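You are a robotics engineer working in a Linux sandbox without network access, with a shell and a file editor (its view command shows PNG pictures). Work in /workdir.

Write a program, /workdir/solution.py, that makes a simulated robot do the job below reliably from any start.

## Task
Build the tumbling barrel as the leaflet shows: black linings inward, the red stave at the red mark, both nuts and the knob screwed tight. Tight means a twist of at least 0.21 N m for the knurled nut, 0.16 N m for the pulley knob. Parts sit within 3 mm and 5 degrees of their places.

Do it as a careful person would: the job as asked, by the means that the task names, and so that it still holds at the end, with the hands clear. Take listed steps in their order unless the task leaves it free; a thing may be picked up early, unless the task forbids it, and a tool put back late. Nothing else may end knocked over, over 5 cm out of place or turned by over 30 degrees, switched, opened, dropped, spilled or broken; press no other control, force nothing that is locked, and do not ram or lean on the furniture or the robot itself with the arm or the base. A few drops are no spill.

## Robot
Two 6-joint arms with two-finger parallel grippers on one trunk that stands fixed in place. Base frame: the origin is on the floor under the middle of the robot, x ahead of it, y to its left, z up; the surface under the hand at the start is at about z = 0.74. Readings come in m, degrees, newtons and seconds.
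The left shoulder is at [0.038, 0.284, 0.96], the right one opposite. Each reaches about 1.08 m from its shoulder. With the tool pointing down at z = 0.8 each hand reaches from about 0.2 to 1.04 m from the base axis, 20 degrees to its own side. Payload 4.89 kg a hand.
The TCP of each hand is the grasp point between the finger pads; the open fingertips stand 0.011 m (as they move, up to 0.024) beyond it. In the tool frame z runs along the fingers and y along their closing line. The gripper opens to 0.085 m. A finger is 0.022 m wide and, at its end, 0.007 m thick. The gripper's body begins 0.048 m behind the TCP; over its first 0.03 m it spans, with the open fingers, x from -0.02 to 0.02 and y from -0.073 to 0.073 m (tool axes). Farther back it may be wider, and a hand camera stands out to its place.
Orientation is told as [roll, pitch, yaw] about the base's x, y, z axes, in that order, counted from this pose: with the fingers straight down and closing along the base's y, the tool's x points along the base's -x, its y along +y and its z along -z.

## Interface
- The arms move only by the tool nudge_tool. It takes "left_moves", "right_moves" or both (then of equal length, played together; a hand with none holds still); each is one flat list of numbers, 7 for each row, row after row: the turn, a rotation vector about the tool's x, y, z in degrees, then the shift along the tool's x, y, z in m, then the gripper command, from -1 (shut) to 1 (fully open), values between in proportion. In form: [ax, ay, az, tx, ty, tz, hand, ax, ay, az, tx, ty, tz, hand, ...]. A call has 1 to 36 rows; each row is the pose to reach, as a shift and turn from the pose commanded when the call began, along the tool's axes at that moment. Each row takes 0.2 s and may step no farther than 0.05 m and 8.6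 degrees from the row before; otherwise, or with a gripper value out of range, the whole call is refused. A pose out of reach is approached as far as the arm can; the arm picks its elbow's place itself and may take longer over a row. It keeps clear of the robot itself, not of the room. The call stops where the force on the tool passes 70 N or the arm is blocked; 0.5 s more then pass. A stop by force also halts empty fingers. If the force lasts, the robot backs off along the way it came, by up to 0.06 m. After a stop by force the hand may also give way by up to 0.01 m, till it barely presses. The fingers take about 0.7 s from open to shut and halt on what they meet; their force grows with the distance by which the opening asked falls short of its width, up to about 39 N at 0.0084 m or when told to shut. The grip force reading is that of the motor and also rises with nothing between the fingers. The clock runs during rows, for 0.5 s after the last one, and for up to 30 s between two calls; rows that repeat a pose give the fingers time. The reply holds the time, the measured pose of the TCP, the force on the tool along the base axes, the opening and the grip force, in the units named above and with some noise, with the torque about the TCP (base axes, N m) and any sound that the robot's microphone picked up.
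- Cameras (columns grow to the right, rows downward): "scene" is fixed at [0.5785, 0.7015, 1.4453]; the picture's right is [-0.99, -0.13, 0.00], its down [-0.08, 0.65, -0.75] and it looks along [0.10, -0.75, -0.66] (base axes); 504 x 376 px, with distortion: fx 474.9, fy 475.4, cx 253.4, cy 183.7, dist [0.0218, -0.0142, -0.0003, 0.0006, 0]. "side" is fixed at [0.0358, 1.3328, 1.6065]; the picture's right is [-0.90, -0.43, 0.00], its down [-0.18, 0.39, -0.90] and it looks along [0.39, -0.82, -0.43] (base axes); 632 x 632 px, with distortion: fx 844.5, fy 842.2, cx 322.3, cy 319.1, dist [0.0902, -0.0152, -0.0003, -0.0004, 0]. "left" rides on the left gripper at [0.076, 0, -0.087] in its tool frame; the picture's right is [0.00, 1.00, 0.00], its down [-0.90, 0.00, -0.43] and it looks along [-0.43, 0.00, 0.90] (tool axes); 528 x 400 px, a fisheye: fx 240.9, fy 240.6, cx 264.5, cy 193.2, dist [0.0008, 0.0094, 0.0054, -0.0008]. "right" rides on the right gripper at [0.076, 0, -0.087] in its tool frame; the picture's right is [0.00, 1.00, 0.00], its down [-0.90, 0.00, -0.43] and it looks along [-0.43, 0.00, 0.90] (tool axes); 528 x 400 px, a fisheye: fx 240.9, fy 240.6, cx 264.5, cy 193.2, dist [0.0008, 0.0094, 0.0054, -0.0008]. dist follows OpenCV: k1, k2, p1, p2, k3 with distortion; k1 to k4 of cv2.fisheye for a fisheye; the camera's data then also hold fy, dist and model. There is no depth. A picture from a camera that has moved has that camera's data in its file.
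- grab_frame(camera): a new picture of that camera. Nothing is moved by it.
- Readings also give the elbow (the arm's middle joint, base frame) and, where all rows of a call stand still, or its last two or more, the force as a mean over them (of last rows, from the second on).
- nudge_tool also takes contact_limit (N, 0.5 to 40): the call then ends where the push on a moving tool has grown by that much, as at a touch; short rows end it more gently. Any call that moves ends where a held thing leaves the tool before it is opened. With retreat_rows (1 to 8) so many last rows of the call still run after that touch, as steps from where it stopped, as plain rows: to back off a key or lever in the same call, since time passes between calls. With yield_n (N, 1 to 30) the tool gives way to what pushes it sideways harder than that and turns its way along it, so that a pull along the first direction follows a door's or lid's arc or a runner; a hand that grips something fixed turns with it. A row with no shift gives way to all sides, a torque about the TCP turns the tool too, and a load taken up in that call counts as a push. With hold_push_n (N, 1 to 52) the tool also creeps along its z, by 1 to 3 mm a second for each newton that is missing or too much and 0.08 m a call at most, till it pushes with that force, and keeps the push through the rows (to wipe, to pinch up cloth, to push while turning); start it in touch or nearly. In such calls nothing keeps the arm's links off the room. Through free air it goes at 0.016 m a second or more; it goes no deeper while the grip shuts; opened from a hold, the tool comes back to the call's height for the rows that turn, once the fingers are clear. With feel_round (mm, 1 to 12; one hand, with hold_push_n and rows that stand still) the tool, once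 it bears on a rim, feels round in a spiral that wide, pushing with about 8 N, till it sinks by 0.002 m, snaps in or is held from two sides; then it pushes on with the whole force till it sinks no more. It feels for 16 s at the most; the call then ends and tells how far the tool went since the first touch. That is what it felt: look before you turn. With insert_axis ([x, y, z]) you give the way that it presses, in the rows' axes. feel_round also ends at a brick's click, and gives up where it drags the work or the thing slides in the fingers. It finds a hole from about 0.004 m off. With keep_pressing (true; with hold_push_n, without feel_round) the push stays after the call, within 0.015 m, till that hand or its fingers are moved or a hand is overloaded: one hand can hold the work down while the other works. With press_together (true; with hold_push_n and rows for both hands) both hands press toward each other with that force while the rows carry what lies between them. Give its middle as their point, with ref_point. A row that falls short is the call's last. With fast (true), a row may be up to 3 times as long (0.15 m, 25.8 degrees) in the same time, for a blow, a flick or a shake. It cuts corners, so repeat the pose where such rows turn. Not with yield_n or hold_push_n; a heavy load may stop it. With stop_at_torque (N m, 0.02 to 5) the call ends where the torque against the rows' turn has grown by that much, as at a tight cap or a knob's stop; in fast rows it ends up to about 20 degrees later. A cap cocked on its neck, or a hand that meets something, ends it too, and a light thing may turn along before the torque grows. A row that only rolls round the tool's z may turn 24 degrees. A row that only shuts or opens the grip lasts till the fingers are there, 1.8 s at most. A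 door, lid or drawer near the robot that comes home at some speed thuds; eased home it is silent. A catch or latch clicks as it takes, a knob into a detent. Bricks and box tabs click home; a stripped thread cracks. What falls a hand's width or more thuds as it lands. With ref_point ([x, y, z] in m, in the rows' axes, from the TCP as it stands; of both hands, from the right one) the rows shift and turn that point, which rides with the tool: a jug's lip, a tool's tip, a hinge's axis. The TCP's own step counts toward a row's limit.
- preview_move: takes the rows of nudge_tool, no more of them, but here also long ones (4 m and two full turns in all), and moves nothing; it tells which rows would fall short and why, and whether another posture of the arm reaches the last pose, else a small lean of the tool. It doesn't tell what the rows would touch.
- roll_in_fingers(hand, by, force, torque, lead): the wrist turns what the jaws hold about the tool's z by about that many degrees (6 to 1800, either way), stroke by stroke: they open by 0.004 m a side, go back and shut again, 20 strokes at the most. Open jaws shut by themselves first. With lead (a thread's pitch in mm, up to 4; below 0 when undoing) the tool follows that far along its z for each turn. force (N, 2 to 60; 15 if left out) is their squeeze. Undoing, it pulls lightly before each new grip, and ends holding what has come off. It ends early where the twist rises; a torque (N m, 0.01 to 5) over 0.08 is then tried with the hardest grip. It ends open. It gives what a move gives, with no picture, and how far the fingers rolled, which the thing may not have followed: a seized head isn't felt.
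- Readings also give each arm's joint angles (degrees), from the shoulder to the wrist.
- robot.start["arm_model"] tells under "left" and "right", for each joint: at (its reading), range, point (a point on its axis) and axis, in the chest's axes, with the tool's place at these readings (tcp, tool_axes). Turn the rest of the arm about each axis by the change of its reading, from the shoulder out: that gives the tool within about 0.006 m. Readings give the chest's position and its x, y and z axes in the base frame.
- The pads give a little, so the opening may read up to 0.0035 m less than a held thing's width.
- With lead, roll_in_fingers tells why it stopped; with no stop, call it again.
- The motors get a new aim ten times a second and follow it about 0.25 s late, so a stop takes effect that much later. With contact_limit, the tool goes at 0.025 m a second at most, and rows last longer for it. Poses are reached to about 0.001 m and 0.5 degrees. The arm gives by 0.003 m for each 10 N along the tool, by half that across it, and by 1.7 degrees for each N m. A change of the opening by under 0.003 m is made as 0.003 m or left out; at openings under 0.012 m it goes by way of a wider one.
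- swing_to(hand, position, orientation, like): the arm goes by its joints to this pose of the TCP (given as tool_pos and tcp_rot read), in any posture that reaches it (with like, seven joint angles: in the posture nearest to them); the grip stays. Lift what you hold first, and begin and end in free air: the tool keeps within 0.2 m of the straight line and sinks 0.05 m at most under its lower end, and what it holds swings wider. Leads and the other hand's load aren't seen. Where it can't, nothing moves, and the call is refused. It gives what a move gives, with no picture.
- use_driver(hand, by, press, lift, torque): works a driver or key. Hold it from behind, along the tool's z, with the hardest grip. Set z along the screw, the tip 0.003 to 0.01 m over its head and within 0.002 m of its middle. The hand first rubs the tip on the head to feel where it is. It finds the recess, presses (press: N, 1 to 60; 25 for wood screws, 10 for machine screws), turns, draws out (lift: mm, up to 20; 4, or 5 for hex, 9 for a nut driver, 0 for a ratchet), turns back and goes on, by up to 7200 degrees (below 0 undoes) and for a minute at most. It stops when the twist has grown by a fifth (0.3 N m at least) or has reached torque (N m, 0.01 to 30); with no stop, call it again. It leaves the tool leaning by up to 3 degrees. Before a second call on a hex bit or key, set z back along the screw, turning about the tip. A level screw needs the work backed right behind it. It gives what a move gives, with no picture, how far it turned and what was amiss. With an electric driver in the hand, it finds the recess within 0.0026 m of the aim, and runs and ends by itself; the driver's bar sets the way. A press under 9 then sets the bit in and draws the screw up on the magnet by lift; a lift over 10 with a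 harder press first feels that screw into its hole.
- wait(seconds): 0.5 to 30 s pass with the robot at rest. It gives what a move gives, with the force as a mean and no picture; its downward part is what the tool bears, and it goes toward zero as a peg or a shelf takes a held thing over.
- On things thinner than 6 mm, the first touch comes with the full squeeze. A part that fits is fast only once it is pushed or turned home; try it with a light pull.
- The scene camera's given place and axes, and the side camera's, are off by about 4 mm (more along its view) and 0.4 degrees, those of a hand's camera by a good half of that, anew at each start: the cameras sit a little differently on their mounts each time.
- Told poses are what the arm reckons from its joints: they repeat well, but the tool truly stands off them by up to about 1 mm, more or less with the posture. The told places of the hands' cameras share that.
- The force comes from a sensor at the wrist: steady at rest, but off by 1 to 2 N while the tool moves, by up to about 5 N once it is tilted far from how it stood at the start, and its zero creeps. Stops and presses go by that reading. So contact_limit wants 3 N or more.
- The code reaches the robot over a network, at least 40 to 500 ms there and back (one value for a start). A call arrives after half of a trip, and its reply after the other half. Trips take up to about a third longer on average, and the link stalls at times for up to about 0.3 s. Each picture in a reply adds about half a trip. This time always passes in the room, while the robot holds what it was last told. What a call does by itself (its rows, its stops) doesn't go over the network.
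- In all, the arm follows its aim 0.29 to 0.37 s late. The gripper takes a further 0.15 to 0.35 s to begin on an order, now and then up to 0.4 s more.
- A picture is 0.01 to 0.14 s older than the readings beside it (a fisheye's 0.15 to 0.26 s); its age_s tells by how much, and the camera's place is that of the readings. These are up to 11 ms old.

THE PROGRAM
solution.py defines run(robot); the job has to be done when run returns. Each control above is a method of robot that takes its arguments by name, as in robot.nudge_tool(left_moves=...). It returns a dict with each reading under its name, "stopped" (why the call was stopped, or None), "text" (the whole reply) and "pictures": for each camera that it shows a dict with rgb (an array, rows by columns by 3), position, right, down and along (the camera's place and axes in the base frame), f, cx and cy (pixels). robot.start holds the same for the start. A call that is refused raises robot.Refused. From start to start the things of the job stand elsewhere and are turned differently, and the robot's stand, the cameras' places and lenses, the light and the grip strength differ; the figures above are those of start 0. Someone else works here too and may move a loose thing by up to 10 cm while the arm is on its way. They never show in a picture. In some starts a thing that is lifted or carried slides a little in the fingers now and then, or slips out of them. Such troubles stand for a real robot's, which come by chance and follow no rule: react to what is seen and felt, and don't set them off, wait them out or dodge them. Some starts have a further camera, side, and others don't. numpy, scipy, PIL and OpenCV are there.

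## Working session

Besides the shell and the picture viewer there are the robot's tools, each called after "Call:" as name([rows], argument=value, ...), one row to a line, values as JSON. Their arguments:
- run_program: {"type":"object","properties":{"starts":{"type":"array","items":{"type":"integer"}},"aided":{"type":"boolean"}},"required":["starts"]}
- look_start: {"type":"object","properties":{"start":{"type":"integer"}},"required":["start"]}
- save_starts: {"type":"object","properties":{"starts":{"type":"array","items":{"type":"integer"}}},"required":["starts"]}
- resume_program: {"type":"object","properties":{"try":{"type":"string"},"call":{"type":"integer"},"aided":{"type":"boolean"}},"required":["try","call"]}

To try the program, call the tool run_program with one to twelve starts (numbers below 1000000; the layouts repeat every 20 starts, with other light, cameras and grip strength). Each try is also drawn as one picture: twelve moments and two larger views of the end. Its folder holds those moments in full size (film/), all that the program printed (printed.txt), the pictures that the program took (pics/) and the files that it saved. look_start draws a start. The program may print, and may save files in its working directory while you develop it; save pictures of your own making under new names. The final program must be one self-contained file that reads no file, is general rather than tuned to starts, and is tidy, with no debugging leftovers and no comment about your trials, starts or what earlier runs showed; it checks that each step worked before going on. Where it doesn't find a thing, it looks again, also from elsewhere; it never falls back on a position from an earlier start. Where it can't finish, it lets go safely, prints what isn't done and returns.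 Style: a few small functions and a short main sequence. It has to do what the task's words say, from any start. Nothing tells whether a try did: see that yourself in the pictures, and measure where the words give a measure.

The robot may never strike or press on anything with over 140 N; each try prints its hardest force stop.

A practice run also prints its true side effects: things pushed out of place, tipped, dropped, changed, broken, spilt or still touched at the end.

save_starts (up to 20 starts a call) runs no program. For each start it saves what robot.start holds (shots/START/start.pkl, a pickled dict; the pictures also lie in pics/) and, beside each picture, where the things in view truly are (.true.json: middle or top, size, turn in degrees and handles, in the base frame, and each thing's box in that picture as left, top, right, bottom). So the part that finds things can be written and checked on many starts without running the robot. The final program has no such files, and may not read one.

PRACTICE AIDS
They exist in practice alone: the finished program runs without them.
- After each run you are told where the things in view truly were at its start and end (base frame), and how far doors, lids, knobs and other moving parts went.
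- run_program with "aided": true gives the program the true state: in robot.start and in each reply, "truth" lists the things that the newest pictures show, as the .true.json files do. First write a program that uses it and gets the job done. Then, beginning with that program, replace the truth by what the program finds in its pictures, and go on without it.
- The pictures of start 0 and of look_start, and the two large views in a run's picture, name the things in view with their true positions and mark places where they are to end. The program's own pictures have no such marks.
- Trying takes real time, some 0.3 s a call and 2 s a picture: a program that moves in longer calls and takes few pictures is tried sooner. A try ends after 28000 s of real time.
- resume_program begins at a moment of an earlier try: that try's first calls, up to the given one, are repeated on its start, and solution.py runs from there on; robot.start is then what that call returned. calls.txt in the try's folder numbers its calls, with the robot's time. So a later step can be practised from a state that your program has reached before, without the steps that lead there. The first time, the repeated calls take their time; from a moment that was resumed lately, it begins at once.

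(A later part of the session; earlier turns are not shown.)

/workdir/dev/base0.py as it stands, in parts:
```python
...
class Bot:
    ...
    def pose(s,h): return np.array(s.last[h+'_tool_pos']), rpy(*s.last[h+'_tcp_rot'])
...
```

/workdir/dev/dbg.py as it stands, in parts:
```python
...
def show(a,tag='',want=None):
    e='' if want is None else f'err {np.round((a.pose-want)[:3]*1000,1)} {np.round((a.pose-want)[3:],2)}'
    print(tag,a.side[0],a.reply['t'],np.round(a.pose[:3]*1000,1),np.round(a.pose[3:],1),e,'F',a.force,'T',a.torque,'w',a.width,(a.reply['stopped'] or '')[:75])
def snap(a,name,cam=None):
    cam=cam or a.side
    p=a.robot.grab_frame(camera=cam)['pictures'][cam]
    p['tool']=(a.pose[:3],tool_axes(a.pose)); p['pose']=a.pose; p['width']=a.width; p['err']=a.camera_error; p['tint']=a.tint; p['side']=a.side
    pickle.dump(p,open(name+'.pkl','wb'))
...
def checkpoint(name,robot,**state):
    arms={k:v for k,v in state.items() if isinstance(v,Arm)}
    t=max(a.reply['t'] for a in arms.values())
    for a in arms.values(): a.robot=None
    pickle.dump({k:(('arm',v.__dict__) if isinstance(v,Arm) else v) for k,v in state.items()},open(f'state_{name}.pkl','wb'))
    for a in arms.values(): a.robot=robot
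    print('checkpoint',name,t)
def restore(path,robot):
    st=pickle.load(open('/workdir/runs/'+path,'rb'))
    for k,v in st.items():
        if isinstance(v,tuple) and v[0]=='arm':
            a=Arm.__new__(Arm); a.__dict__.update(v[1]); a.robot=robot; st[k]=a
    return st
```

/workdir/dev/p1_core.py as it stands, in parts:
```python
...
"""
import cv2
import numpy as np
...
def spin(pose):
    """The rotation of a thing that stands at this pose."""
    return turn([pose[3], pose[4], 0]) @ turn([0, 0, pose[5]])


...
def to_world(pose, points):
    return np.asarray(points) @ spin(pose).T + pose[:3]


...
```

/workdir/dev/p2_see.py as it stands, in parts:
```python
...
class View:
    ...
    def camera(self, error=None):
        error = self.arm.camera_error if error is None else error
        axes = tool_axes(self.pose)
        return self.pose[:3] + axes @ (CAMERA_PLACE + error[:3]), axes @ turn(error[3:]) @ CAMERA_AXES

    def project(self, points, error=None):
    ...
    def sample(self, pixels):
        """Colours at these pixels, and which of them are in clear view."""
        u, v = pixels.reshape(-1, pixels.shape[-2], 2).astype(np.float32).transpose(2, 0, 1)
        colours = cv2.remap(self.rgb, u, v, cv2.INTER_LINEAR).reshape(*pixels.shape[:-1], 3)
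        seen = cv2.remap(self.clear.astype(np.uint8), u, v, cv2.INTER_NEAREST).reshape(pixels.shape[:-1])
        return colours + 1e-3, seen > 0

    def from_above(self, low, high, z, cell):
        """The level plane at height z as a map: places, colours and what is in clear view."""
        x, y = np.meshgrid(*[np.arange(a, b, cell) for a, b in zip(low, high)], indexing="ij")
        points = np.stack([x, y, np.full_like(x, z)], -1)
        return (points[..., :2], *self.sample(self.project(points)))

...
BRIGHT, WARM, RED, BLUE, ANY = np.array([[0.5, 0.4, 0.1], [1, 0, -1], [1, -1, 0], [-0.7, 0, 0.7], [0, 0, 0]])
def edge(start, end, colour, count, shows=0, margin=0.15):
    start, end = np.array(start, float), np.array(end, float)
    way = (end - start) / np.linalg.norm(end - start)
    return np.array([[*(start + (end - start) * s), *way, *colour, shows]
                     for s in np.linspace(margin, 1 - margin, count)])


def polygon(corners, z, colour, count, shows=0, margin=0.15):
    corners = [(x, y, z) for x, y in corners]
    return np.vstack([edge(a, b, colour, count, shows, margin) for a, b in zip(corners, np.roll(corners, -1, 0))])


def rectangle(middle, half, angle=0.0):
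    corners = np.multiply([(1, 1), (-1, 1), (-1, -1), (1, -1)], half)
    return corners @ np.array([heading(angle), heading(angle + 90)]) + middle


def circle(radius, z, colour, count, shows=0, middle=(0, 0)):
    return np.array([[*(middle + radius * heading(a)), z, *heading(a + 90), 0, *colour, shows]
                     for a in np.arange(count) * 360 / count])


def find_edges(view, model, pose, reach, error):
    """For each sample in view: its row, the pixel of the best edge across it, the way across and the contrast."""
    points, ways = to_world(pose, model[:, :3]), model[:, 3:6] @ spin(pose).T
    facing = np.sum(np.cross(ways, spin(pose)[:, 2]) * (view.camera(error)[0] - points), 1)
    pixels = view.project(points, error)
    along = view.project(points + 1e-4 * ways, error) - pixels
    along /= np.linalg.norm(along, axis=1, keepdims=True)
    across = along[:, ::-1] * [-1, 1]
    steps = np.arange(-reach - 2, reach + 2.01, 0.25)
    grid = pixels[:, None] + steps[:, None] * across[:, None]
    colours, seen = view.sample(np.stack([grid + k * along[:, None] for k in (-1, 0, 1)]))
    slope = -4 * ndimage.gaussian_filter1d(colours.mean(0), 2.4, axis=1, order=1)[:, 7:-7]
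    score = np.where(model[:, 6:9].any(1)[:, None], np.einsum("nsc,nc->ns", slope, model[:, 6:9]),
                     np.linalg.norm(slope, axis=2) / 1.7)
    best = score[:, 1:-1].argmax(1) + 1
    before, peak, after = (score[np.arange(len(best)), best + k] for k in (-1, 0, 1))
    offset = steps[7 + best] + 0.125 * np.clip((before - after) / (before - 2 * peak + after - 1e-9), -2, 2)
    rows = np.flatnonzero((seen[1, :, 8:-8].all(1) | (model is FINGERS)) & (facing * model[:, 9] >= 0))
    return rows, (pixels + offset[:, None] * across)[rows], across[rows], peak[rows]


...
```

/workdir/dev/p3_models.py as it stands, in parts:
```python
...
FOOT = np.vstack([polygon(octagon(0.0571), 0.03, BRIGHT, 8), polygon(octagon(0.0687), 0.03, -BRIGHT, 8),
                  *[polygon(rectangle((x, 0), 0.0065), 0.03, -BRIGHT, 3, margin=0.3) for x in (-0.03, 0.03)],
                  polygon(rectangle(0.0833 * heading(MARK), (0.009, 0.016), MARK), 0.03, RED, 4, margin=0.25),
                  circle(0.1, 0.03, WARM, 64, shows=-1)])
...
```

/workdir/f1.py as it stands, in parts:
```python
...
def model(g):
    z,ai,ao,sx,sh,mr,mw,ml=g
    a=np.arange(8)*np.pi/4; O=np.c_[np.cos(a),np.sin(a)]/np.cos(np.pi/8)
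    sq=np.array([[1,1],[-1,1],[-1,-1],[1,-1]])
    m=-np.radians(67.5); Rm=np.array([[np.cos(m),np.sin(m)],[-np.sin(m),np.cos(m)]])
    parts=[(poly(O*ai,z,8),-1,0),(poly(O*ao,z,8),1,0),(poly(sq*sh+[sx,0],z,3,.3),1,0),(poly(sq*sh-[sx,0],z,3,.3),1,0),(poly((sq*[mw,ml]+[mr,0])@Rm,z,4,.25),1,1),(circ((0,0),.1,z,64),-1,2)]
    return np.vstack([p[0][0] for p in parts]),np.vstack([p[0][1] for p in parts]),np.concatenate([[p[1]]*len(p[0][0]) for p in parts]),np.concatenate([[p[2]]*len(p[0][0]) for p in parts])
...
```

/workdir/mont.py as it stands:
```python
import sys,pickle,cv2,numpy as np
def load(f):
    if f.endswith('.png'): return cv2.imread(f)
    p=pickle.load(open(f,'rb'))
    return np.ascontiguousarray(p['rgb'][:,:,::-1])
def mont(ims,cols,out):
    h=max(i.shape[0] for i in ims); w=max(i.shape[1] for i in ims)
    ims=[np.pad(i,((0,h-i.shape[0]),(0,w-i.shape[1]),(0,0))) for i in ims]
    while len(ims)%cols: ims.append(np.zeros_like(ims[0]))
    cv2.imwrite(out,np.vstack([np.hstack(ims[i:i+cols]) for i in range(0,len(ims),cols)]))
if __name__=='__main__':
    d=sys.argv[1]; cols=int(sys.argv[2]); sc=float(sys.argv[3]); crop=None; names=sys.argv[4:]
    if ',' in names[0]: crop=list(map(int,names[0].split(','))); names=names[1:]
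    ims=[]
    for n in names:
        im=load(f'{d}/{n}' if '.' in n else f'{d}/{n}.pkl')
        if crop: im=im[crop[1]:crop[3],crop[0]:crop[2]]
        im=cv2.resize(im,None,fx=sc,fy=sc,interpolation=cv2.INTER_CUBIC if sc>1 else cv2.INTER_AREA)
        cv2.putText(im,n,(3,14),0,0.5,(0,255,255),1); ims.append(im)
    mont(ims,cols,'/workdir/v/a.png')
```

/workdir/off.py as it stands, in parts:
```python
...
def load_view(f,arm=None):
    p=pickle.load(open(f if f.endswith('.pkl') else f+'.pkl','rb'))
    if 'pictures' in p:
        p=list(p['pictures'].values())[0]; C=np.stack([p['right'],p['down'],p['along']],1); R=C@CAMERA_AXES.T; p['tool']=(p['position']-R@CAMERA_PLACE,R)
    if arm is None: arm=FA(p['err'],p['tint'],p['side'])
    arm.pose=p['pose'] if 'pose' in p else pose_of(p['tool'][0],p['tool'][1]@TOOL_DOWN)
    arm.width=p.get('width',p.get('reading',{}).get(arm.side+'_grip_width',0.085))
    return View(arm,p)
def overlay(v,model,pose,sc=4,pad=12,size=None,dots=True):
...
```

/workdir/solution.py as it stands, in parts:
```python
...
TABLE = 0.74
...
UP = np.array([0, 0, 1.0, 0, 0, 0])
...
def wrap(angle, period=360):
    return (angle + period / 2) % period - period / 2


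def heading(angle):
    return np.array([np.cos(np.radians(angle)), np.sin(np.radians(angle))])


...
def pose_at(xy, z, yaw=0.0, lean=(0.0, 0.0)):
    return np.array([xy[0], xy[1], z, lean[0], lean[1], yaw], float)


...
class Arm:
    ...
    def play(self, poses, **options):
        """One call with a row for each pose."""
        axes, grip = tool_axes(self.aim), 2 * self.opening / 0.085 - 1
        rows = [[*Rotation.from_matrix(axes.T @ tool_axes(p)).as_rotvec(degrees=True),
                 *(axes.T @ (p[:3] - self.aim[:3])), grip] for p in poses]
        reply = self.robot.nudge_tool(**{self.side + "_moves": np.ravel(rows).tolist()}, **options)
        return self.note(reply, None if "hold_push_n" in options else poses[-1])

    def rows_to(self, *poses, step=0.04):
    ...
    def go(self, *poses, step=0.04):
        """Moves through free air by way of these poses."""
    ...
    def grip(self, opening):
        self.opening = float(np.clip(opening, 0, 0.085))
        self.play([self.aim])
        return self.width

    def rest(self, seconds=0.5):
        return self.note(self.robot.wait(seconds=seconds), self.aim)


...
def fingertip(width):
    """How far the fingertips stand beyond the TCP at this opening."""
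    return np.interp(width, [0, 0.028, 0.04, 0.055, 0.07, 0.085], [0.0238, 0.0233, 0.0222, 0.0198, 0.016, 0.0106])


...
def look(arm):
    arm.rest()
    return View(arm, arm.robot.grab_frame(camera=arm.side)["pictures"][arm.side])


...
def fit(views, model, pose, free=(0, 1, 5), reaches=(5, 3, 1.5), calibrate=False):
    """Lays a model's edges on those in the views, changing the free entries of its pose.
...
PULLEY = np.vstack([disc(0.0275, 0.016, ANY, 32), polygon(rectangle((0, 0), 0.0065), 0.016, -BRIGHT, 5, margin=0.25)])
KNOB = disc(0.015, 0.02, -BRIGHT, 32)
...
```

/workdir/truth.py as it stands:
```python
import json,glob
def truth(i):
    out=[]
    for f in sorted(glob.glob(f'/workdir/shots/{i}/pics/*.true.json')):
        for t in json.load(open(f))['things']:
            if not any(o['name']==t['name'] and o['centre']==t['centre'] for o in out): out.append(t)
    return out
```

Call:
resume_program(try="014_start11", call=312)

```text
start 11: the program ran to its end; ended at 706 s after 134 calls; force stops 0; side effects: none; picture: runs/016_start11/film.png
truly, at the start (base frame, m): barrel foot middle [0.616, 0.016, 0.824], turned -88.0 degrees; barrel stave middle [0.533, 0.294, 0.806], turned 82.0 degrees; barrel stave middle [0.583, 0.287, 0.806], turned 82.0 degrees; barrel stave middle [0.632, 0.28, 0.806], turned 82.0 degrees; barrel stave middle [0.682, 0.273, 0.806], turned 82.0 degrees; red hatch stave middle [0.522, 0.214, 0.806], turned 82.0 degrees; barrel stave middle [0.572, 0.207, 0.806], turned 82.0 degrees; barrel stave middle [0.621, 0.2, 0.806], turned 82.0 degrees; barrel stave middle [0.671, 0.193, 0.806], turned 82.0 degrees; lifter bar middle [0.577, 0.353, 0.8], turned -98.0 degrees; lifter bar middle [0.656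, 0.342, 0.8], turned -98.0 degrees; barrel top plate middle [0.677, -0.25, 0.776], turned 77.0 degrees; nylon spacer middle [0.47, 0.092, 0.744], turned 33.0 degrees; nylon spacer middle [0.481, -0.18, 0.744], turned -82.0 degrees; belt pulley middle [0.501, -0.433, 0.748], turned -118.0 degrees; knurled nut middle [0.464, -0.251, 0.746], turned -58.0 degrees
truly, at the end (base frame, m): barrel foot middle [0.616, 0.017, 0.824], turned -88.0 degrees; barrel stave middle [0.638, 0.076, 0.812], turned -21.0 degrees; barrel stave middle [0.557, 0.039, 0.812], turned 69.0 degrees; red hatch stave middle [0.559, -0.009, 0.812], turned 114.0 degrees; barrel stave middle [0.673, 0.043, 0.812], turned -66.0 degrees; barrel stave middle [0.59, 0.074, 0.812], turned 24.0 degrees; barrel top plate middle [0.616, 0.017, 0.9], turned 91.0 degrees; nylon spacer middle [0.614, 0.101, 0.886], turned 22.0 degrees; nylon spacer middle [0.618, -0.068, 0.886], turned -87.0 degrees; belt pulley middle [0.501, -0.433, 0.748], turned -118.0 degrees; knurled nut middle [0.613, 0.102, 0.897], turned 93.0 degrees; knurled nut middle [0.618, -0.068, 0.897], turned 69.0 degrees; pulley knob middle [0.858, -0.327, 0.75], turned -119.0 degrees; short post middle [0.48, 0.525, 0.769], turned -90.0 degrees; short post middle [0.53, 0.525, 0.769], turned -90.0 degrees; tall post middle [0.58, 0.525, 0.794], turned -90.0 degrees
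grip r 503.9 [ 454.5 -332.8  765. ] [0.1 0.2 0.1]  F [ 0.5  0.3 -1. ] T [-0.04  0.06  0.04] w 0.0272 
in r 515.3 [618.7 -68.2 931.4] [  0.1   0.3 165. ] err [ 0.5  0.2 -1.6] [0.08 0.29 0.  ] F [-0.8 -0.6  3.6] T [-0.07  0.14  0.05] w 0.0272 
  down r 517.5 [618.2 -68.6 923.4] [  0.1   0.3 165. ] err [ 0.  -0.2 -9.6] [0.08 0.29 0.  ] F [-0.7 -1.3 -0.8] T [-0.05  0.09  0.04] w 0.0272 stopped in row 8 (right hand): the force on the tool changed by as much as 
  trace 10 0.9165 0.04/3/-0 0.03/3/-0 0.02/4/-1 0.02/3/0 0.03/3/-0 0.02/3/0 0.02/3/-0 0.02/4/-0 0.03/3/0 0.02/4/1 0.03/4/0 0.02/4/1 0.02/5/-0 0.02/4/0 0.01/3/-0 0.03/3/-2 0.02/2/-1 0.03/3/-1 0.02/3/-0 0.03/3/-1 0.00/1/-0 0.03/1/-0 0.01/1/-4 0.03/0/-4 0.03/1/-5 0.03/1/-4 0.02/1/-4 0.03/0/-4 0.02/0/-4
  trace 10 0.9169 0.03/0/-0 0.03/1/-0 0.05/3/0 0.06/3/0 0.07/3/-1 0.08/1/-0 0.08/3/-2 0.10/3/-0 0.09/0/-1 0.11/1/-1 0.14/0/-0 0.14/1/-0 0.17/1/-1 0.19/0/-0 0.21/1/-0
barrel [  0.6157   0.0171   0.864    0.       0.     -88.7032] 0.7525773195876289
  trace 6 0.9172 0.09/3/-1 0.11/3/-1 0.10/3/0 0.12/3/-1 0.12/3/0 0.12/4/0 0.12/3/0 0.13/3/0 0.13/3/0 0.08/1/-0 0.13/1/-1 0.13/1/-0 0.14/1/-0 0.16/1/-1 0.15/0/-1 0.18/1/-1 0.17/1/0 0.17/2/-1 0.20/4/0 0.21/3/-0 0.22/5/-0 0.25/3/0 0.28/3/-0 0.33/5/-0
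barrel [  0.616    0.017    0.864    0.       0.     -88.6096] 0.845360824742268
  trace 6 0.9174 0.24/5/-0 0.15/3/0 0.08/4/0 0.34/4/0
barrel [  0.6158   0.0168   0.864    0.       0.     -88.7094] 0.8350515463917526
  trace 6 0.9181 0.33/3/1
barrel [  0.6163   0.0165   0.864    0.       0.     -88.5747] 0.7628865979381443
checkpoint nuts 705.5
```

```bash
cd /workdir && tail -1 runs/016_start11/calls.txt; cat > dev/e11.py <<'E'
def run(robot):
    st=restore('016_start11/state_nuts.pkl',robot); L,R,F,T=st['L'],st['R'],st['F'],st['T']
    def pick(name,P,model,r,yaw=0,free=(0,1)):
        R.opening=min(0.085,2*r+0.024)
        R.go(R.aim*[1,1,0,1,1,1]+1.0*UP,pose_at(P[:2]+0.04*heading(yaw),1.0,yaw),pose_at(P[:2]+0.04*heading(yaw),0.89,yaw)); v=look(R); snap(R,name+'_far')
        P,m=fit([v],model,P,free=free,reaches=(5,3,1.5)); print(name,P,m)
        p=pose_at(P,TABLE+fingertip(2*r)+0.0015,yaw)
        R.go(p+0.04*UP); v=look(R); snap(R,name+'_near'); Q,m=fit([v],model,P,free=free); print('  near',(Q-P)[[0,1,5]]*[1000,1000,1],m)
        R.go(p,step=0.02); R.grip(0); show(R,'  grip',p); R.rest(); snap(R,name+'_in'); off=P-R.pose; R.go(p+0.02*UP,step=0.01); R.go(p*[1,1,0,1,1,1]+1.0*UP); R.rest(); snap(R,name+'_up')
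        return P,off
    def roll(by,lead=0.0,n=None,**o):
        a=R.aim.copy(); n=n or int(np.ceil(abs(by)/23.5))
        return R.play([a-np.array([0,0,lead*by/360,0,0,by])*(i+1)/n for i in range(n)],**o)
    P,off=pick('pulley',pose_at((0.501,-0.433),TABLE,-118),PULLEY,0.0275,free=(0,1,5))
    t=pose_at(F,0.907-off[2],wrap(F[5]-P[5],90))
    R.go(t*[1,1,0,1,1,1]+1.0*UP,t+0.034*UP); R.rest(); snap(R,'pulley_over')
    for z in (0.026,0.02,0.013,0.01,0.005,0.001,-0.001): R.go(t+z*UP,step=0.002); show(R,f'  {z}',t)
    R.grip(0.075); R.go(t+0.06*UP); R.rest(); snap(R,'pulley_done')
    P,off=pick('knob',pose_at((0.858,-0.327),TABLE,-119),KNOB,0.015)
    t=pose_at(F,0.936-off[2],165)
    R.go(t*[1,1,0,1,1,1]+1.0*UP,t+0.004*UP); R.rest(); snap(R,'knob_over')
    for z in (-0.001,-0.003): R.go(t+z*UP,step=0.002); show(R,f'  {z}',t)
    R.play(R.rows_to(t-0.013*UP,step=0.001),contact_limit=5); show(R,'  down',t)
    checkpoint('knobon',robot,L=L,R=R,F=F,T=T)
    for j in range(12):
        out=[]
        while R.aim[5]>-120:
            roll(48,0.00125); out.append(f'{R.torque[2]-0.03:.2f}/{np.hypot(*R.force[:2]):.0f}/{R.force[2]:.0f}')
            if R.torque[2]>0.11: break
        print(j,R.pose[2].round(4),R.width,*out)
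        if R.torque[2]>0.11: break
        R.grip(0.04); roll(R.aim[5]-165); snap(R,f'k{j}'); R.grip(0)
    R.grip(0.04); roll(R.aim[5]-165); R.grip(0); out=[]
    for j in range(40):
        roll(6); out.append(f'{R.torque[2]-0.03:.2f}')
        if R.torque[2]>0.29: break
    print(*out); R.grip(0.05); R.go(R.aim+0.06*UP); R.rest(); snap(R,'knob_done')
E
cat dev/p[0-9]_*.py dev/dbg.py dev/e11.py > solution.py
```

```text
446 705.8 s grab_frame
```

Call:
resume_program(try="016_start11", call=446)

```text
start 11: the program ran to its end; ended at 907 s after 143 calls; force stops 0; side effects: none; picture: runs/017_start11/film.png
truly, at the start (base frame, m): barrel foot middle [0.616, 0.016, 0.824], turned -88.0 degrees; barrel stave middle [0.533, 0.294, 0.806], turned 82.0 degrees; barrel stave middle [0.583, 0.287, 0.806], turned 82.0 degrees; barrel stave middle [0.632, 0.28, 0.806], turned 82.0 degrees; barrel stave middle [0.682, 0.273, 0.806], turned 82.0 degrees; red hatch stave middle [0.522, 0.214, 0.806], turned 82.0 degrees; barrel stave middle [0.572, 0.207, 0.806], turned 82.0 degrees; barrel stave middle [0.621, 0.2, 0.806], turned 82.0 degrees; barrel stave middle [0.671, 0.193, 0.806], turned 82.0 degrees; lifter bar middle [0.577, 0.353, 0.8], turned -98.0 degrees; lifter bar middle [0.656, 0.342, 0.8], turned -98.0 degrees; barrel top plate middle [0.677, -0.25, 0.776], turned 77.0 degrees; nylon spacer middle [0.47, 0.092, 0.744], turned 33.0 degrees; nylon spacer middle [0.481, -0.18, 0.744], turned -82.0 degrees; belt pulley middle [0.501, -0.433, 0.748], turned -118.0 degrees; knurled nut middle [0.464, -0.251, 0.746], turned -58.0 degrees
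truly, at the end (base frame, m): barrel foot middle [0.616, 0.017, 0.824], turned -88.0 degrees; barrel stave middle [0.638, 0.076, 0.812], turned -21.0 degrees; barrel stave middle [0.557, 0.039, 0.812], turned 69.0 degrees; red hatch stave middle [0.559, -0.009, 0.812], turned 114.0 degrees; barrel stave middle [0.673, 0.043, 0.812], turned -66.0 degrees; barrel stave middle [0.59, 0.074, 0.812], turned 24.0 degrees; barrel top plate middle [0.616, 0.017, 0.9], turned 91.0 degrees; nylon spacer middle [0.614, 0.102, 0.886], turned 22.0 degrees; nylon spacer middle [0.618, -0.068, 0.886], turned -87.0 degrees; belt pulley middle [0.616, 0.017, 0.914], turned -89.0 degrees; knurled nut middle [0.614, 0.102, 0.897], turned 93.0 degrees; knurled nut middle [0.618, -0.068, 0.897], turned 69.0 degrees; pulley knob middle [0.616, 0.017, 0.932], turned 120.0 degrees; short post middle [0.48, 0.525, 0.769], turned -90.0 degrees; short post middle [0.53, 0.525, 0.769], turned -90.0 degrees; tall post middle [0.58, 0.525, 0.794], turned -90.0 degrees
0.1] err [ 1.7 -0.2  2. ] [-0.1 -0.2  0.1] F [ 0.8  0.5 -0.3] T [-0.07  0.13  0.04] w 0.056 
  0.026 r 730.5 [616.1  16.6 958.6] [ 0.2  0.  30.4] err [-0.2  0.1 28.3] [ 0.22  0.01 -0.03] F [ 0.2 -0.5 -0.8] T [0.08 0.03 0.03] w 0.056 
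  0.02 r 732.1 [616.4  16.6 952.5] [ 0.2  0.  30.4] err [ 0.1  0.1 22.2] [ 0.22  0.01 -0.03] F [0.1 0.5 0.1] T [-0.07  0.    0.04] w 0.056 
  0.013 r 733.7 [616.3  16.4 945.5] [ 0.2  0.  30.4] err [ 0.  -0.1 15.2] [ 0.22  0.01 -0.03] F [ 0.7  0.2 -1. ] T [-0.03  0.1   0.04] w 0.056 
  0.01 r 734.9 [616.2  16.5 943.2] [ 0.2  0.  30.4] err [-0.1 -0.  12.9] [ 0.22  0.01 -0.03] F [ 0.5 -0.1 -1. ] T [0.02 0.06 0.04] w 0.056 
  0.005 r 736.3 [617.   17.1 937.3] [ 0.3 -0.1 30.4] err [0.7 0.6 7. ] [ 0.27 -0.07 -0.03] F [ 1.3  0.8 -0.6] T [ 0.11 -0.04  0.02] w 0.056 
  0.001 r 737.7 [617.1  17.2 933.9] [ 0.2  0.  30.4] err [0.8 0.7 3.6] [ 0.22  0.01 -0.03] F [ 1.   0.6 -0.5] T [-0.03  0.02  0.03] w 0.056 
  -0.001 r 738.9 [616.9  17.1 931.4] [ 0.2  0.  30.4] err [0.6 0.6 1.1] [ 0.22  0.01 -0.03] F [ 0.7  0.3 -1. ] T [0.02 0.02 0.03] w 0.056 
knob [   0.8578   -0.3265    0.74      0.        0.     -119.    ] 0.53125
  near [-1.1564 -1.4259  0.    ] 0.59375
  grip r 754.3 [ 859.4 -325.6  767.3] [ 0.1 -0.1  0.2] err [1.6 0.9 2.7] [ 0.1 -0.1  0.2] F [ 0.9  0.8 -0.1] T [-0.09  0.12  0.04] w 0.0341 
  -0.001 r 768.1 [616.8  16.8 965. ] [  0.1  -0.2 165.3] err [0.5 0.3 1.7] [ 0.14 -0.24  0.3 ] F [0.6 0.6 0.1] T [-0.08  0.09  0.04] w 0.0341 
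  -0.003 r 769.3 [616.5  16.6 963.2] [  0.1  -0.2 165.3] err [ 0.2  0.1 -0.1] [ 0.14 -0.24  0.3 ] F [-0.3  0.6 -0.1] T [-0.09  0.02  0.04] w 0.0341 
  down r 771.0 [615.7  17.  961.8] [  0.1  -0.2 165.3] err [-0.6  0.5 -1.5] [ 0.14 -0.24  0.3 ] F [-0.5  0.8  0.2] T [-0.08  0.06  0.04] w 0.0341 stopped in row 5 (right hand): the force on the tool changed by as much as 
checkpoint knobon 771.0
0 0.9616 0.0341 0.00/2/1 0.01/1/0 0.01/1/-1 0.00/1/-1 0.01/2/2 0.01/2/3
1 0.9601 0.0328 0.03/0/0 0.04/3/-0 0.03/3/0 0.04/2/-1 0.03/3/1 0.03/0/0
2 0.9584 0.0341 0.03/1/-0 0.03/3/-0 0.03/3/0 0.03/3/-0 0.04/1/0 0.03/2/0
3 0.9578 0.0335 0.04/1/1 0.04/1/3 0.04/2/3 0.03/3/2 0.04/0/2 0.04/1/3
4 0.9564 0.0331 0.04/1/0 0.03/1/-0 0.03/2/-1 0.04/3/-0 0.03/0/1 0.04/0/-0
5 0.9552 0.0341 0.04/0/0 0.04/1/-0 0.04/0/1 0.03/1/0 0.03/0/0 0.04/0/2
6 0.9537 0.0328 0.04/1/0 0.05/1/-0 0.04/0/-0 0.04/0/-0 0.04/1/-0 0.04/0/0
7 0.9527 0.0341 0.03/1/0 0.04/1/3 0.04/1/3 0.04/1/3 0.03/1/3 0.03/1/3
8 0.9518 0.0328 0.03/1/0 0.04/1/-0 0.29/1/-1
0.31
```

```bash
cd /workdir && cat > f10.py <<'E'
from off import *
ims=[]
for i in (5,8,13):
    arms={}
    vs=[]
    for n in ('sr0','sr1','sr2','sr3','sl0','sl1'):
        v=load_view(f'runs/009_start{i}/{n}',arms.get(n[1])); arms[n[1]]=v.arm; vs.append(v)
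    bare=0
    for k,v in enumerate(vs):
        xy,c,seen=v.from_above((0.3,-0.8),(1.2,0.55),TABLE,0.003)
        r,b=np.log(c[...,0]/c[...,1]),np.log(c[...,2]/c[...,1])
        ok=seen&(np.hypot(r,b)<0.07)&(c[...,1]>0.4); bare=bare+ndimage.binary_opening(ok,np.ones((3,3)))
        if k==1: ims.append((np.clip(np.stack([0.5+1.5*b,c[...,1]*0.5,0.5+1.5*r],-1),0,1)*255*seen[...,None]).astype(np.uint8)); ims.append(np.repeat(ok[...,None]*np.uint8(255),3,2))
    ims.append(np.repeat((np.minimum(bare,3)*85).astype(np.uint8)[...,None],3,2))
mont(ims,3,'v/a.png')
E
python3 f10.py
```

```text
(no output)
```

View /workdir/v/a.png

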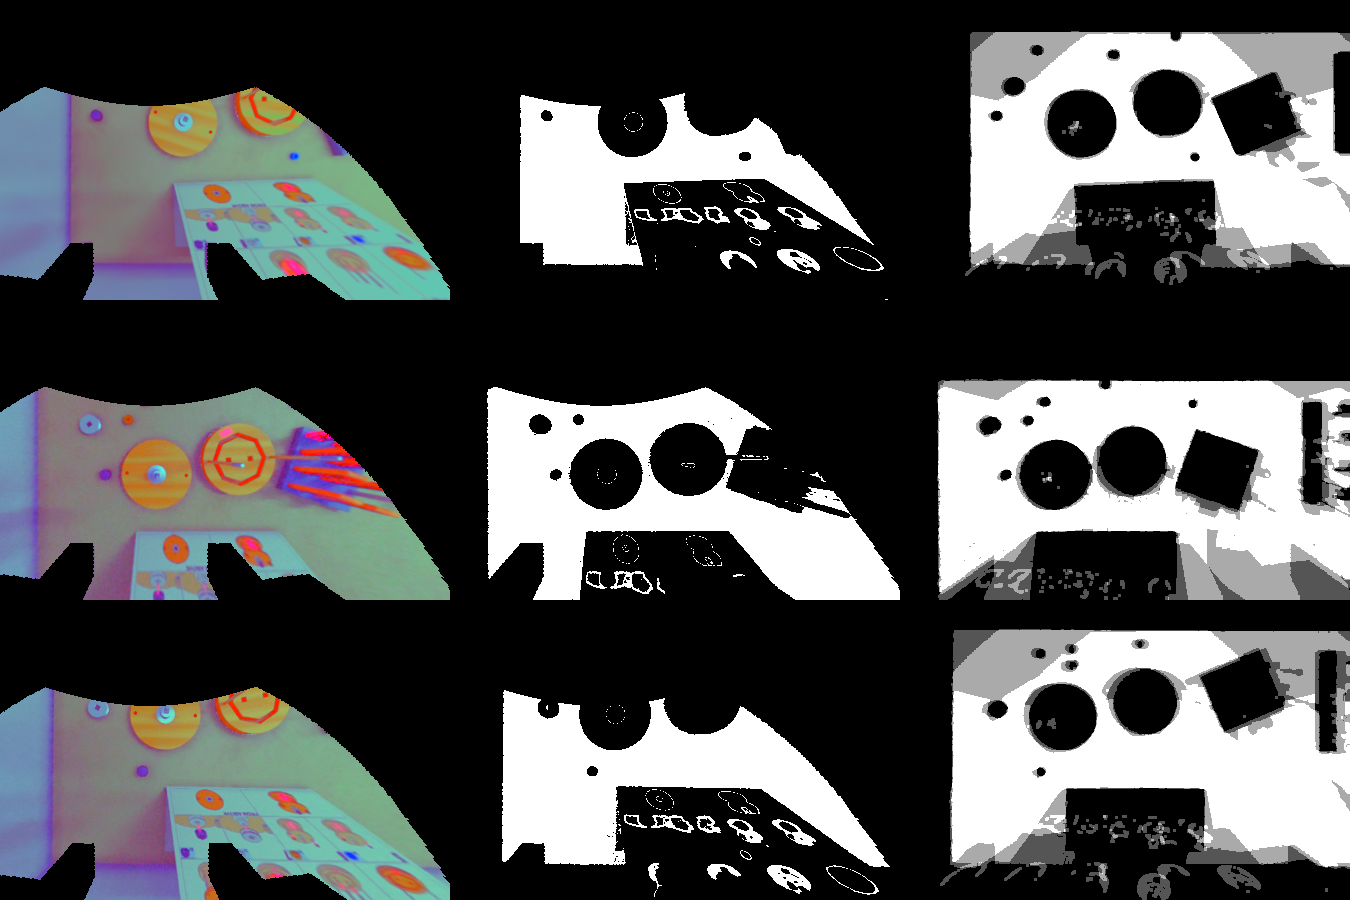

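```bash
cd /workdir && df -h . | tail -1 && cat > f11.py <<'E'
from off import *
from truth import truth
import copy
def outline(view, corners, pose, colour, spacing=4):
    place, axes = view.camera()
    rays = (to_world(pose, corners) - place) @ axes
    ring = cv2.convexHull((rays[:, :2] / rays[:, 2:]).astype(np.float32), clockwise=True, returnPoints=False).ravel()
    pixels = view.project(to_world(pose, corners))
    return np.vstack([edge(corners[a], corners[b], colour, int(np.clip(np.linalg.norm(pixels[a] - pixels[b]) / spacing,2,10)),margin=0.2)
                      for a, b in zip(ring, np.roll(ring, -1)) if np.linalg.norm(pixels[a] - pixels[b])>6])
def prism(section,length,ch):
    section=np.array(section); small=section-ch*np.sign(section)
    return np.array([[*p,z] for z,ring in ((0,small),(-ch,section),(ch-length,section),(-length,small)) for p in ring])
STAVE=prism([(-.005,-.02725),(.005,-.02325),(.005,.02325),(-.005,.02725)],0.12,0.0015)
if __name__=='__main__':
  a=None; vs=[]
  ims=[]
  for k in range(8):
    for n in ('sin','sup','sover'):
        v=load_view(f'runs/010_start11/{n}{k}'); v.arm.camera_error=np.array([1.16e-3,.98e-3,.18e-3,.11,-.19,-.2])
        if n=='sin': s=90 if v.pose[5]<0 else -90
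        h=copy.copy(v); h.pose=np.zeros(6); g=pose_at((0,0),-0.002,s)
        M=outline(h,STAVE,g,ANY)
        q,m=fit([h],M,g,free=(0,1,2,4),reaches=(4,2.5,1.5)); b=to_world(q,[0,0,-.12])-to_world(g,[0,0,-.12])
        print(n,((q-g)*[1000,1000,1000,1,1,1])[[0,1,2,4]].round(1),'b %.1f m %.2f'%(b[0]*1000,m),end=' | ')
        if k in (0,3,6): ims.append(overlay(h,M,q,sc=2.5,pad=25))
    print()
  mont(ims,9,'v/a.png')
  # rack
  for i in (1,5,11,14):
    S=[t for t in truth(i) if 'stave' in t['name']]; C=np.mean([t['centre'][:2] for t in S],0); p=pose_at(C,TABLE,S[0]['yaw']-90)
    a=None; cs=[]
    for k in range(4): v=load_view(f'runs/009_start{i}/call{k}',a); a=v.arm; cs.append(v)
    t=[t for t in truth(i) if 'foot' in t['name']][0]; fit(cs,FOOT,pose_at(t['centre'],TABLE,t['yaw']),reaches=(14,9,5,3,1.5,1.5),calibrate=True)
    vs=[load_view(f'runs/009_start{i}/{n}',a) for n in ('rack0','rack1','sl1')]
    cs=rectangle((0,0.0215),(0.1,0.1035)); parts=[]
    for c0,c1 in zip(cs,np.roll(cs,-1,0)): parts+= [edge((*c0,.022),(*c1,.022),BLUE,12,shows=-1),edge((*c0,0),(*c1,0),BLUE,12,shows=1)]
    out=[]
    for m in parts:
        d=[]
        for v in vs:
            rows,px,ac,ct=find_edges(v,m,p,10,a.camera_error); P=to_world(p,m[rows,:3]); n=np.cross(m[rows,3:6],[0,0,1])@spin(p).T
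            k=np.sum((v.project(P+1e-3*n)-v.project(P))*ac,1); d+=list((np.sum((px-v.project(P))*ac,1)/k)[ct>0.012])
        out.append('%.1f'%np.median(d) if d else '-')
    print(i,*out)
E
python3 f11.py
```

```text
/dev/vda        252G  1.9G   80G   3% /
sin [-0.7  0.1  1.7 -0.2] b -0.4 m 0.62 | sup [-2.5  0.2  2.7 -1.2] b 0.1 m 1.00 | sover [-12.9  -0.2  10.1  -5.4] b -1.5 m 0.62 | 
sin [-0.9  0.1  1.9  0.4] b -1.6 m 0.77 | sup [-0.4  0.   1.3  0. ] b -0.5 m 0.92 | sover [-6.   0.3  4.4 -4.1] b 2.5 m 0.54 | 
sin [-0.5  0.1  1.6  0.1] b -0.8 m 0.81 | sup [-3.4  0.3  3.3 -1.4] b -0.4 m 0.92 | sover [-3.   0.3  2.8 -1.9] b 0.9 m 0.62 | 
sin [-6.7 -0.1  5.4 -1.4] b -3.8 m 0.50 | sup [-3.2 -0.3  2.5 -1. ] b -1.2 m 0.96 | sover [-0.3 -0.   0.5  0.3] b -0.8 m 1.00 | 
sin [-1.4 -0.2  1.7  0.1] b -1.6 m 0.77 | sup [-3.6 -0.4  2.7 -1.3] b -0.7 m 0.96 | sover [-3.2  0.3  2.9 -1. ] b -1.1 m 0.73 | 
sin [-7.4 -0.1  6.2 -1.8] b -3.6 m 0.54 | sup [-3.3 -0.4  2.9 -1.2] b -0.9 m 0.92 | sover [-4.3  0.1  3.8 -1.4] b -1.4 m 0.77 | 
sin [-2.  -0.1  1.6 -0.2] b -1.6 m 0.69 | sup [-6.1 -0.4  4.1 -2.4] b -1.1 m 0.96 | sover [-2.2 -0.   1.5 -0.8] b -0.6 m 0.85 | 
sin [-0.4 -0.   1.9  0.1] b -0.7 m 0.85 | sup [-1.7  0.1  2.8 -0.7] b -0.3 m 0.85 | sover [ 0.9 -0.1  0.8  0.5] b -0.0 m 0.46 | 
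1 -3.5 - -5.3 -8.3 -3.9 - -8.3 -
5 -3.2 - - -9.2 -4.4 -4.2 -3.7 -
11 -3.5 - - -6.5 -4.2 - -6.9 -9.9
14 -3.9 - -5.9 -7.8 -3.8 - -1.9 -
```

View /workdir/v/a.png

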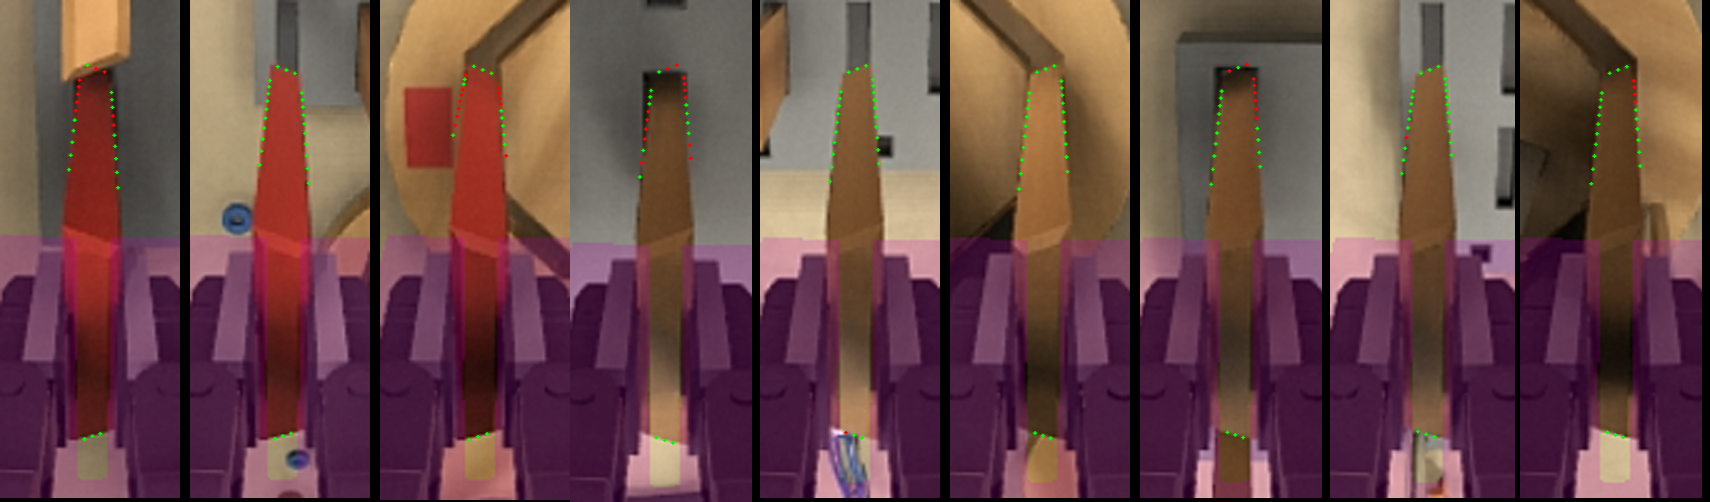

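```bash
cd /workdir && python3 - <<'E'
s=open('dev/p2_see.py').read()
s=s.replace('''def find_edges(''','''def outline(view, corners, pose, colour):
    """The edges that bound a convex solid as seen in this view."""
    place, axes = view.camera()
    rays = (to_world(pose, corners) - place) @ axes
    ring = cv2.convexHull((rays[:, :2] / rays[:, 2:]).astype(np.float32), clockwise=True, returnPoints=False).ravel()
    lengths = np.linalg.norm(np.diff(view.project(to_world(pose, corners[[*ring, ring[0]]])), axis=0), axis=1)
    return np.vstack([edge(corners[a], corners[b], colour, int(np.clip(length / 4, 2, 10)), margin=0.2)
                      for a, b, length in zip(ring, np.roll(ring, -1), lengths) if length > 5])


def find_edges(''')
s+='''

def best_guess(view, model, pose, yaws, span=0.0, step=0.003):
    """Of the poses round this one, that at which the model's edges have the most contrast."""
    offsets = np.arange(-span, span + step / 2, step)
    shifts = np.stack(np.meshgrid(offsets, offsets, [0.0]), -1).reshape(-1, 3)
    best, most = pose, -np.inf
    for yaw in yaws:
        turned = pose + [0, 0, 0, 0, 0, yaw]
        points, inward = to_world(turned, model[:, :3]), np.cross([0, 0, 1], model[:, 3:6]) @ spin(turned).T
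        (left, seen), (right, _) = [view.sample(view.project(points + side * step * inward + shifts[:, None]))
                                    for side in (1, -1)]
        scores = np.sum(np.clip(np.sum((left - right) * model[:, 6:9], -1), -0.15, 0.15) * seen, 1)
        if scores.max() > most:
            best, most = turned + np.append(shifts[scores.argmax()], [0, 0, 0]), scores.max()
    return best
'''
open('dev/p2_see.py','w').write(s)
E
cat > dev/p3_models.py <<'E'


# ---------------------------------------------------------------- the parts

FOOT_TOP, GROOVE_FLOOR, PLATE_SEAT, ROD_TOP = TABLE + np.array([0.03, 0.012, 0.124, 0.168])
RACK_FLOOR = TABLE + 0.006
MARK, ROD_SPAN, STAVE_RING, SOCKET_SPAN, PITCH = -67.5, 0.085, 0.0629, 0.03, 0.00125
STAVE_SLOTS = [(u, v) for u in (-0.075, -0.025, 0.025, 0.075) for v in (-0.04, 0.04)]
BAR_SLOTS = [(-0.04, 0.105), (0.04, 0.105)]


def octagon(apothem):
    return [apothem / np.cos(np.pi / 8) * heading(a) for a in range(0, 360, 45)]


def disc(radius, height, colour, count=32):
    """The outline of an upright cylinder."""
    return np.vstack([circle(radius, height, colour, count, shows=-1), circle(radius, 0, colour, count, shows=1)])


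def post(section, length, chamfer):
    """The corners of an upright prism with chamfered ends, standing on its origin."""
    section = np.array(section)
    end = section - chamfer * np.sign(section)
    rings = (0, end), (chamfer, section), (length - chamfer, section), (length, end)
    return np.array([[*corner, z] for z, ring in rings for corner in ring])


def hue(colours):
    """How much redder than the table, how much bluer, and how bright."""
    return np.log(colours[..., 0] / colours[..., 1]), np.log(colours[..., 2] / colours[..., 1]), colours[..., 1]


def is_table(red, blue, light):
    return (np.hypot(red, blue) < 0.07) & (light > 0.4)


def is_wood(red, blue, light):
    return (red - blue > 0.18) & (light > 0.25)


def is_red(red, blue, light):
    return (red > 0.5) & (red + blue > 0.3)


# A part's pose is that of the middle of its underside. It looks the same after a turn by its
# period, and is gripped across its width, above the height of its shoulder.
Part = namedtuple("Part", "name radius height coloured edges period width shoulder", defaults=(0, 0, 0))
Post = namedtuple("Post", "name corners length width")

FOOT = Part("foot", 0.1, 0.03, is_wood, np.vstack([
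    polygon(octagon(0.0571), 0.03, BRIGHT, 8), polygon(octagon(0.0687), 0.03, -BRIGHT, 8),
    *[polygon(rectangle((x, 0), 0.0065), 0.03, -BRIGHT, 3, margin=0.3) for x in (-SOCKET_SPAN, SOCKET_SPAN)],
    polygon(rectangle(0.0833 * heading(MARK), (0.009, 0.016), MARK), 0.03, RED, 4, margin=0.25),
    circle(0.1, 0.03, WARM, 64, shows=-1)]), 360)
PLATE = Part("top plate", 0.1, 0.018, is_wood, np.vstack([
    circle(0.1, 0.018, WARM, 64, shows=-1), circle(0.0253, 0.018, -WARM, 24, shows=1),
    *[circle(0.00465, 0.018, -BRIGHT, 16, middle=(x, 0)) for x in (-ROD_SPAN, ROD_SPAN)]]), 180, 0.03, 0.023)
RACK = Part("stave holder", 0.095, 0.022, lambda red, blue, light: (blue - red > 0.25) & (light < 0.9), np.vstack([
    polygon(rectangle((0, 0.0215), (0.094, 0.0995)), 0.022, BLUE, 12, shows=-1),
    *[polygon(rectangle(slot, (0.005, 0.025)), 0.125, WARM, 3) for slot in STAVE_SLOTS],
    *[polygon(rectangle(slot, 0.006), 0.114, BRIGHT, 2, margin=0.3) for slot in BAR_SLOTS]]), 360)
SPACER = Part("spacer", 0.0104, 0.008, lambda red, blue, light: blue - red > 0.45,
              disc(0.0104, 0.0085, BLUE), 0, 0.0215)
NUT = Part("nut", 0.0133, 0.013, lambda red, blue, light: (red - blue > 0.12) & (light > 0.15) | (light > 1.35),
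           np.vstack([disc(0.0133, 0.013, ANY), circle(0.0045, 0.013, -BRIGHT, 16, shows=1)]), 0, 0.0275)
PULLEY = Part("pulley", 0.0275, 0.016, lambda red, blue, light: (blue - red > 0.08) & (blue - red < 0.5) & (light > 0.3),
              np.vstack([circle(0.0275, 0.016, -WARM, 48, shows=-1),
                         polygon(rectangle((0, 0), 0.0065), 0.016, -BRIGHT, 5, margin=0.25)]), 90, 0.056)
KNOB = Part("knob", 0.016, 0.02, lambda red, blue, light: (light < 0.4) & (abs(blue - red - 0.15) < 0.3),
            disc(0.016, 0.02, -BRIGHT), 0, 0.0335)
STAVE = Post("stave", post([(-0.005, -0.02725), (0.005, -0.02325), (0.005, 0.02325), (-0.005, 0.02725)], 0.12, 0.0015),
             0.12, 0.01)
BAR = Post("lifter bar", post(rectangle((0, 0), 0.006), 0.108, 0.001), 0.108, 0.012)
E
cat > dev/p4_find.py <<'E'


# ---------------------------------------------------------------- finding things

MAP_LOW, MAP_HIGH, CELL = np.array([0.25, -0.85]), np.array([1.25, 0.6]), 0.0025


def share(mask, inner, outer):
    """For each cell of a map, the share of a ring round it that lies in the mask."""
    steps = np.arange(-int(outer / CELL), int(outer / CELL) + 1) * CELL
    distance = np.hypot(*np.meshgrid(steps, steps))
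    ring = ((distance >= inner) & (distance <= outer)).astype(np.float32)
    return cv2.filter2D(mask.astype(np.float32), -1, ring / ring.sum(), borderType=cv2.BORDER_CONSTANT)


def spots(views, part):
    """Where a patch of the part's colour and size lies on the table: (score, place, view), best first."""
    found = []
    for view in views:
        places, colours, seen = view.from_above(MAP_LOW, MAP_HIGH, TABLE + 0.7 * part.height, CELL)
        inside, around = part.coloured(*hue(colours)) & seen, is_table(*hue(colours)) & seen
        rim = part.radius + 0.003 + 0.3 * part.height
        score = share(inside, 0.4 * part.radius, 0.9 * part.radius) * share(around, rim, rim + 0.008 + 0.1 * rim)
        score = cv2.GaussianBlur(score, (0, 0), 0.1 * part.radius / CELL)
        score /= 1 + 2 * np.sum((places - view.camera()[0][:2]) ** 2, -1)
        for cell in zip(*np.nonzero((score > 0.1) & (score == ndimage.maximum_filter(score, 15)))):
            found.append((score[cell], places[cell], view))
    kept = []
    for spot in sorted(found, key=lambda spot: -spot[0]):
        if all(np.linalg.norm(spot[1] - other[1]) > 1.5 * part.radius for other in kept):
            kept.append(spot)
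    return kept
E
sed -i 's/^import cv2$/from collections import namedtuple\n\nimport cv2/' dev/p1_core.py
cat > f12.py <<'E'
from off import *
from truth import truth
import time
def survey(i,names=('sr0','sr1','sr2','sr3')):
    arms={}; vs=[]
    for n in names:
        v=load_view(f'runs/009_start{i}/{n}',arms.get(n[1])); arms[n[1]]=v.arm; vs.append(v)
    return vs
if __name__=='__main__':
  for i in (1,2,4,5,6,7,8,11,13,14):
    vs=survey(i); T=truth(i); out=[]; t0=time.time()
    for part,key in ((FOOT,'foot'),(RACK,'stave'),(SPACER,'spacer'),(NUT,'nut'),(PULLEY,'pulley'),(KNOB,'knob')):
        S=spots(vs,part); C=[t['centre'][:2] for t in T if key in t['name'] or key=='foot' and 'plate' in t['name']]
        if key=='stave': C=[np.mean(C,0)]
        out.append(key+':'+' '.join('%.2f'%s+('(%d)'%(1000*min(np.linalg.norm(p-c) for c in C)) if C and min(np.linalg.norm(p-c) for c in C)<0.07 else '') for s,p,v in S[:3]))
    print(i,' | '.join(out),'%.1fs'%(time.time()-t0))
E
python3 f12.py
```

```text
1 foot:0.91(2) 0.90(0) 0.15 | stave:0.21(19) | spacer:0.95(2) 0.93(0) | nut:0.93(1) 0.93(59) 0.52 | pulley:0.94(3) 0.40 0.36 | knob:0.95 0.33 0.26 0.7s
2 foot:0.89(9) 0.80(5) 0.23 | stave:0.24(16) 0.16 | spacer:0.97(4) 0.91(5) 0.12 | nut:1.00 0.99(3) 0.75 | pulley:0.98(5) 0.53 0.51 | knob:0.92 0.35 0.35 0.7s
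4 foot:0.90(6) 0.88(3) 0.15 | stave:0.21(24) | spacer:0.98(1) 0.98(1) | nut:0.99 0.96(2) 0.53 | pulley:0.95(0) 0.45 0.39 | knob:0.87 0.33 0.33 0.7s
5 foot:0.87(5) 0.76(7) 0.27 | stave:0.17(22) | spacer:0.92(5) 0.67(2) | nut:1.00 0.95(2) 0.68 | pulley:0.96(2) 0.53 0.42 | knob:0.89 0.34 0.34 0.7s
6 foot:0.87(3) 0.80(4) 0.21 | stave:0.13(24) | spacer:0.96(0) 0.90(4) | nut:0.98 0.81(2) 0.64 | pulley:0.95(0) 0.66 0.56 | knob:0.81 0.35 0.35 0.7s
7 foot:0.91(7) 0.86(3) 0.15 | stave:0.12(36) | spacer:0.95(3) 0.92(5) | nut:0.99(3) 0.95 0.50 | pulley:0.89(7) 0.47 0.35 | knob:0.84 0.32 0.32 0.7s
8 foot:0.90(4) 0.85(5) 0.20 | stave:0.20(11) 0.15 0.11 | spacer:0.93(4) 0.61(1) 0.11 | nut:0.97 0.97(4) 0.59 | pulley:0.91(4) 0.46 0.44 | knob:0.93 0.29 0.26 0.7s
11 foot:0.84(1) 0.79(3) 0.19 | stave:0.16(42) | spacer:0.96(2) 0.91(2) | nut:0.99 0.97(1) 0.56 | pulley:0.98(2) 0.52 0.48 | knob:0.83 0.34 0.34 0.7s
13 foot:0.86(9) 0.86(4) 0.30 | stave:0.20(43) 0.12 | spacer:0.97(4) 0.96(5) | nut:1.00 0.86(6) 0.61 | pulley:0.92(7) 0.53 0.43 | knob:0.82 0.35 0.34 0.7s
14 foot:0.92(6) 0.88(2) 0.26 | stave:0.14(42) 0.13 | spacer:0.95(3) 0.94(3) 0.11 | nut:0.97 0.94(3) 0.55 | pulley:0.91(3) 0.47 0.39 | knob:0.93 0.27 0.26 0.7s
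```

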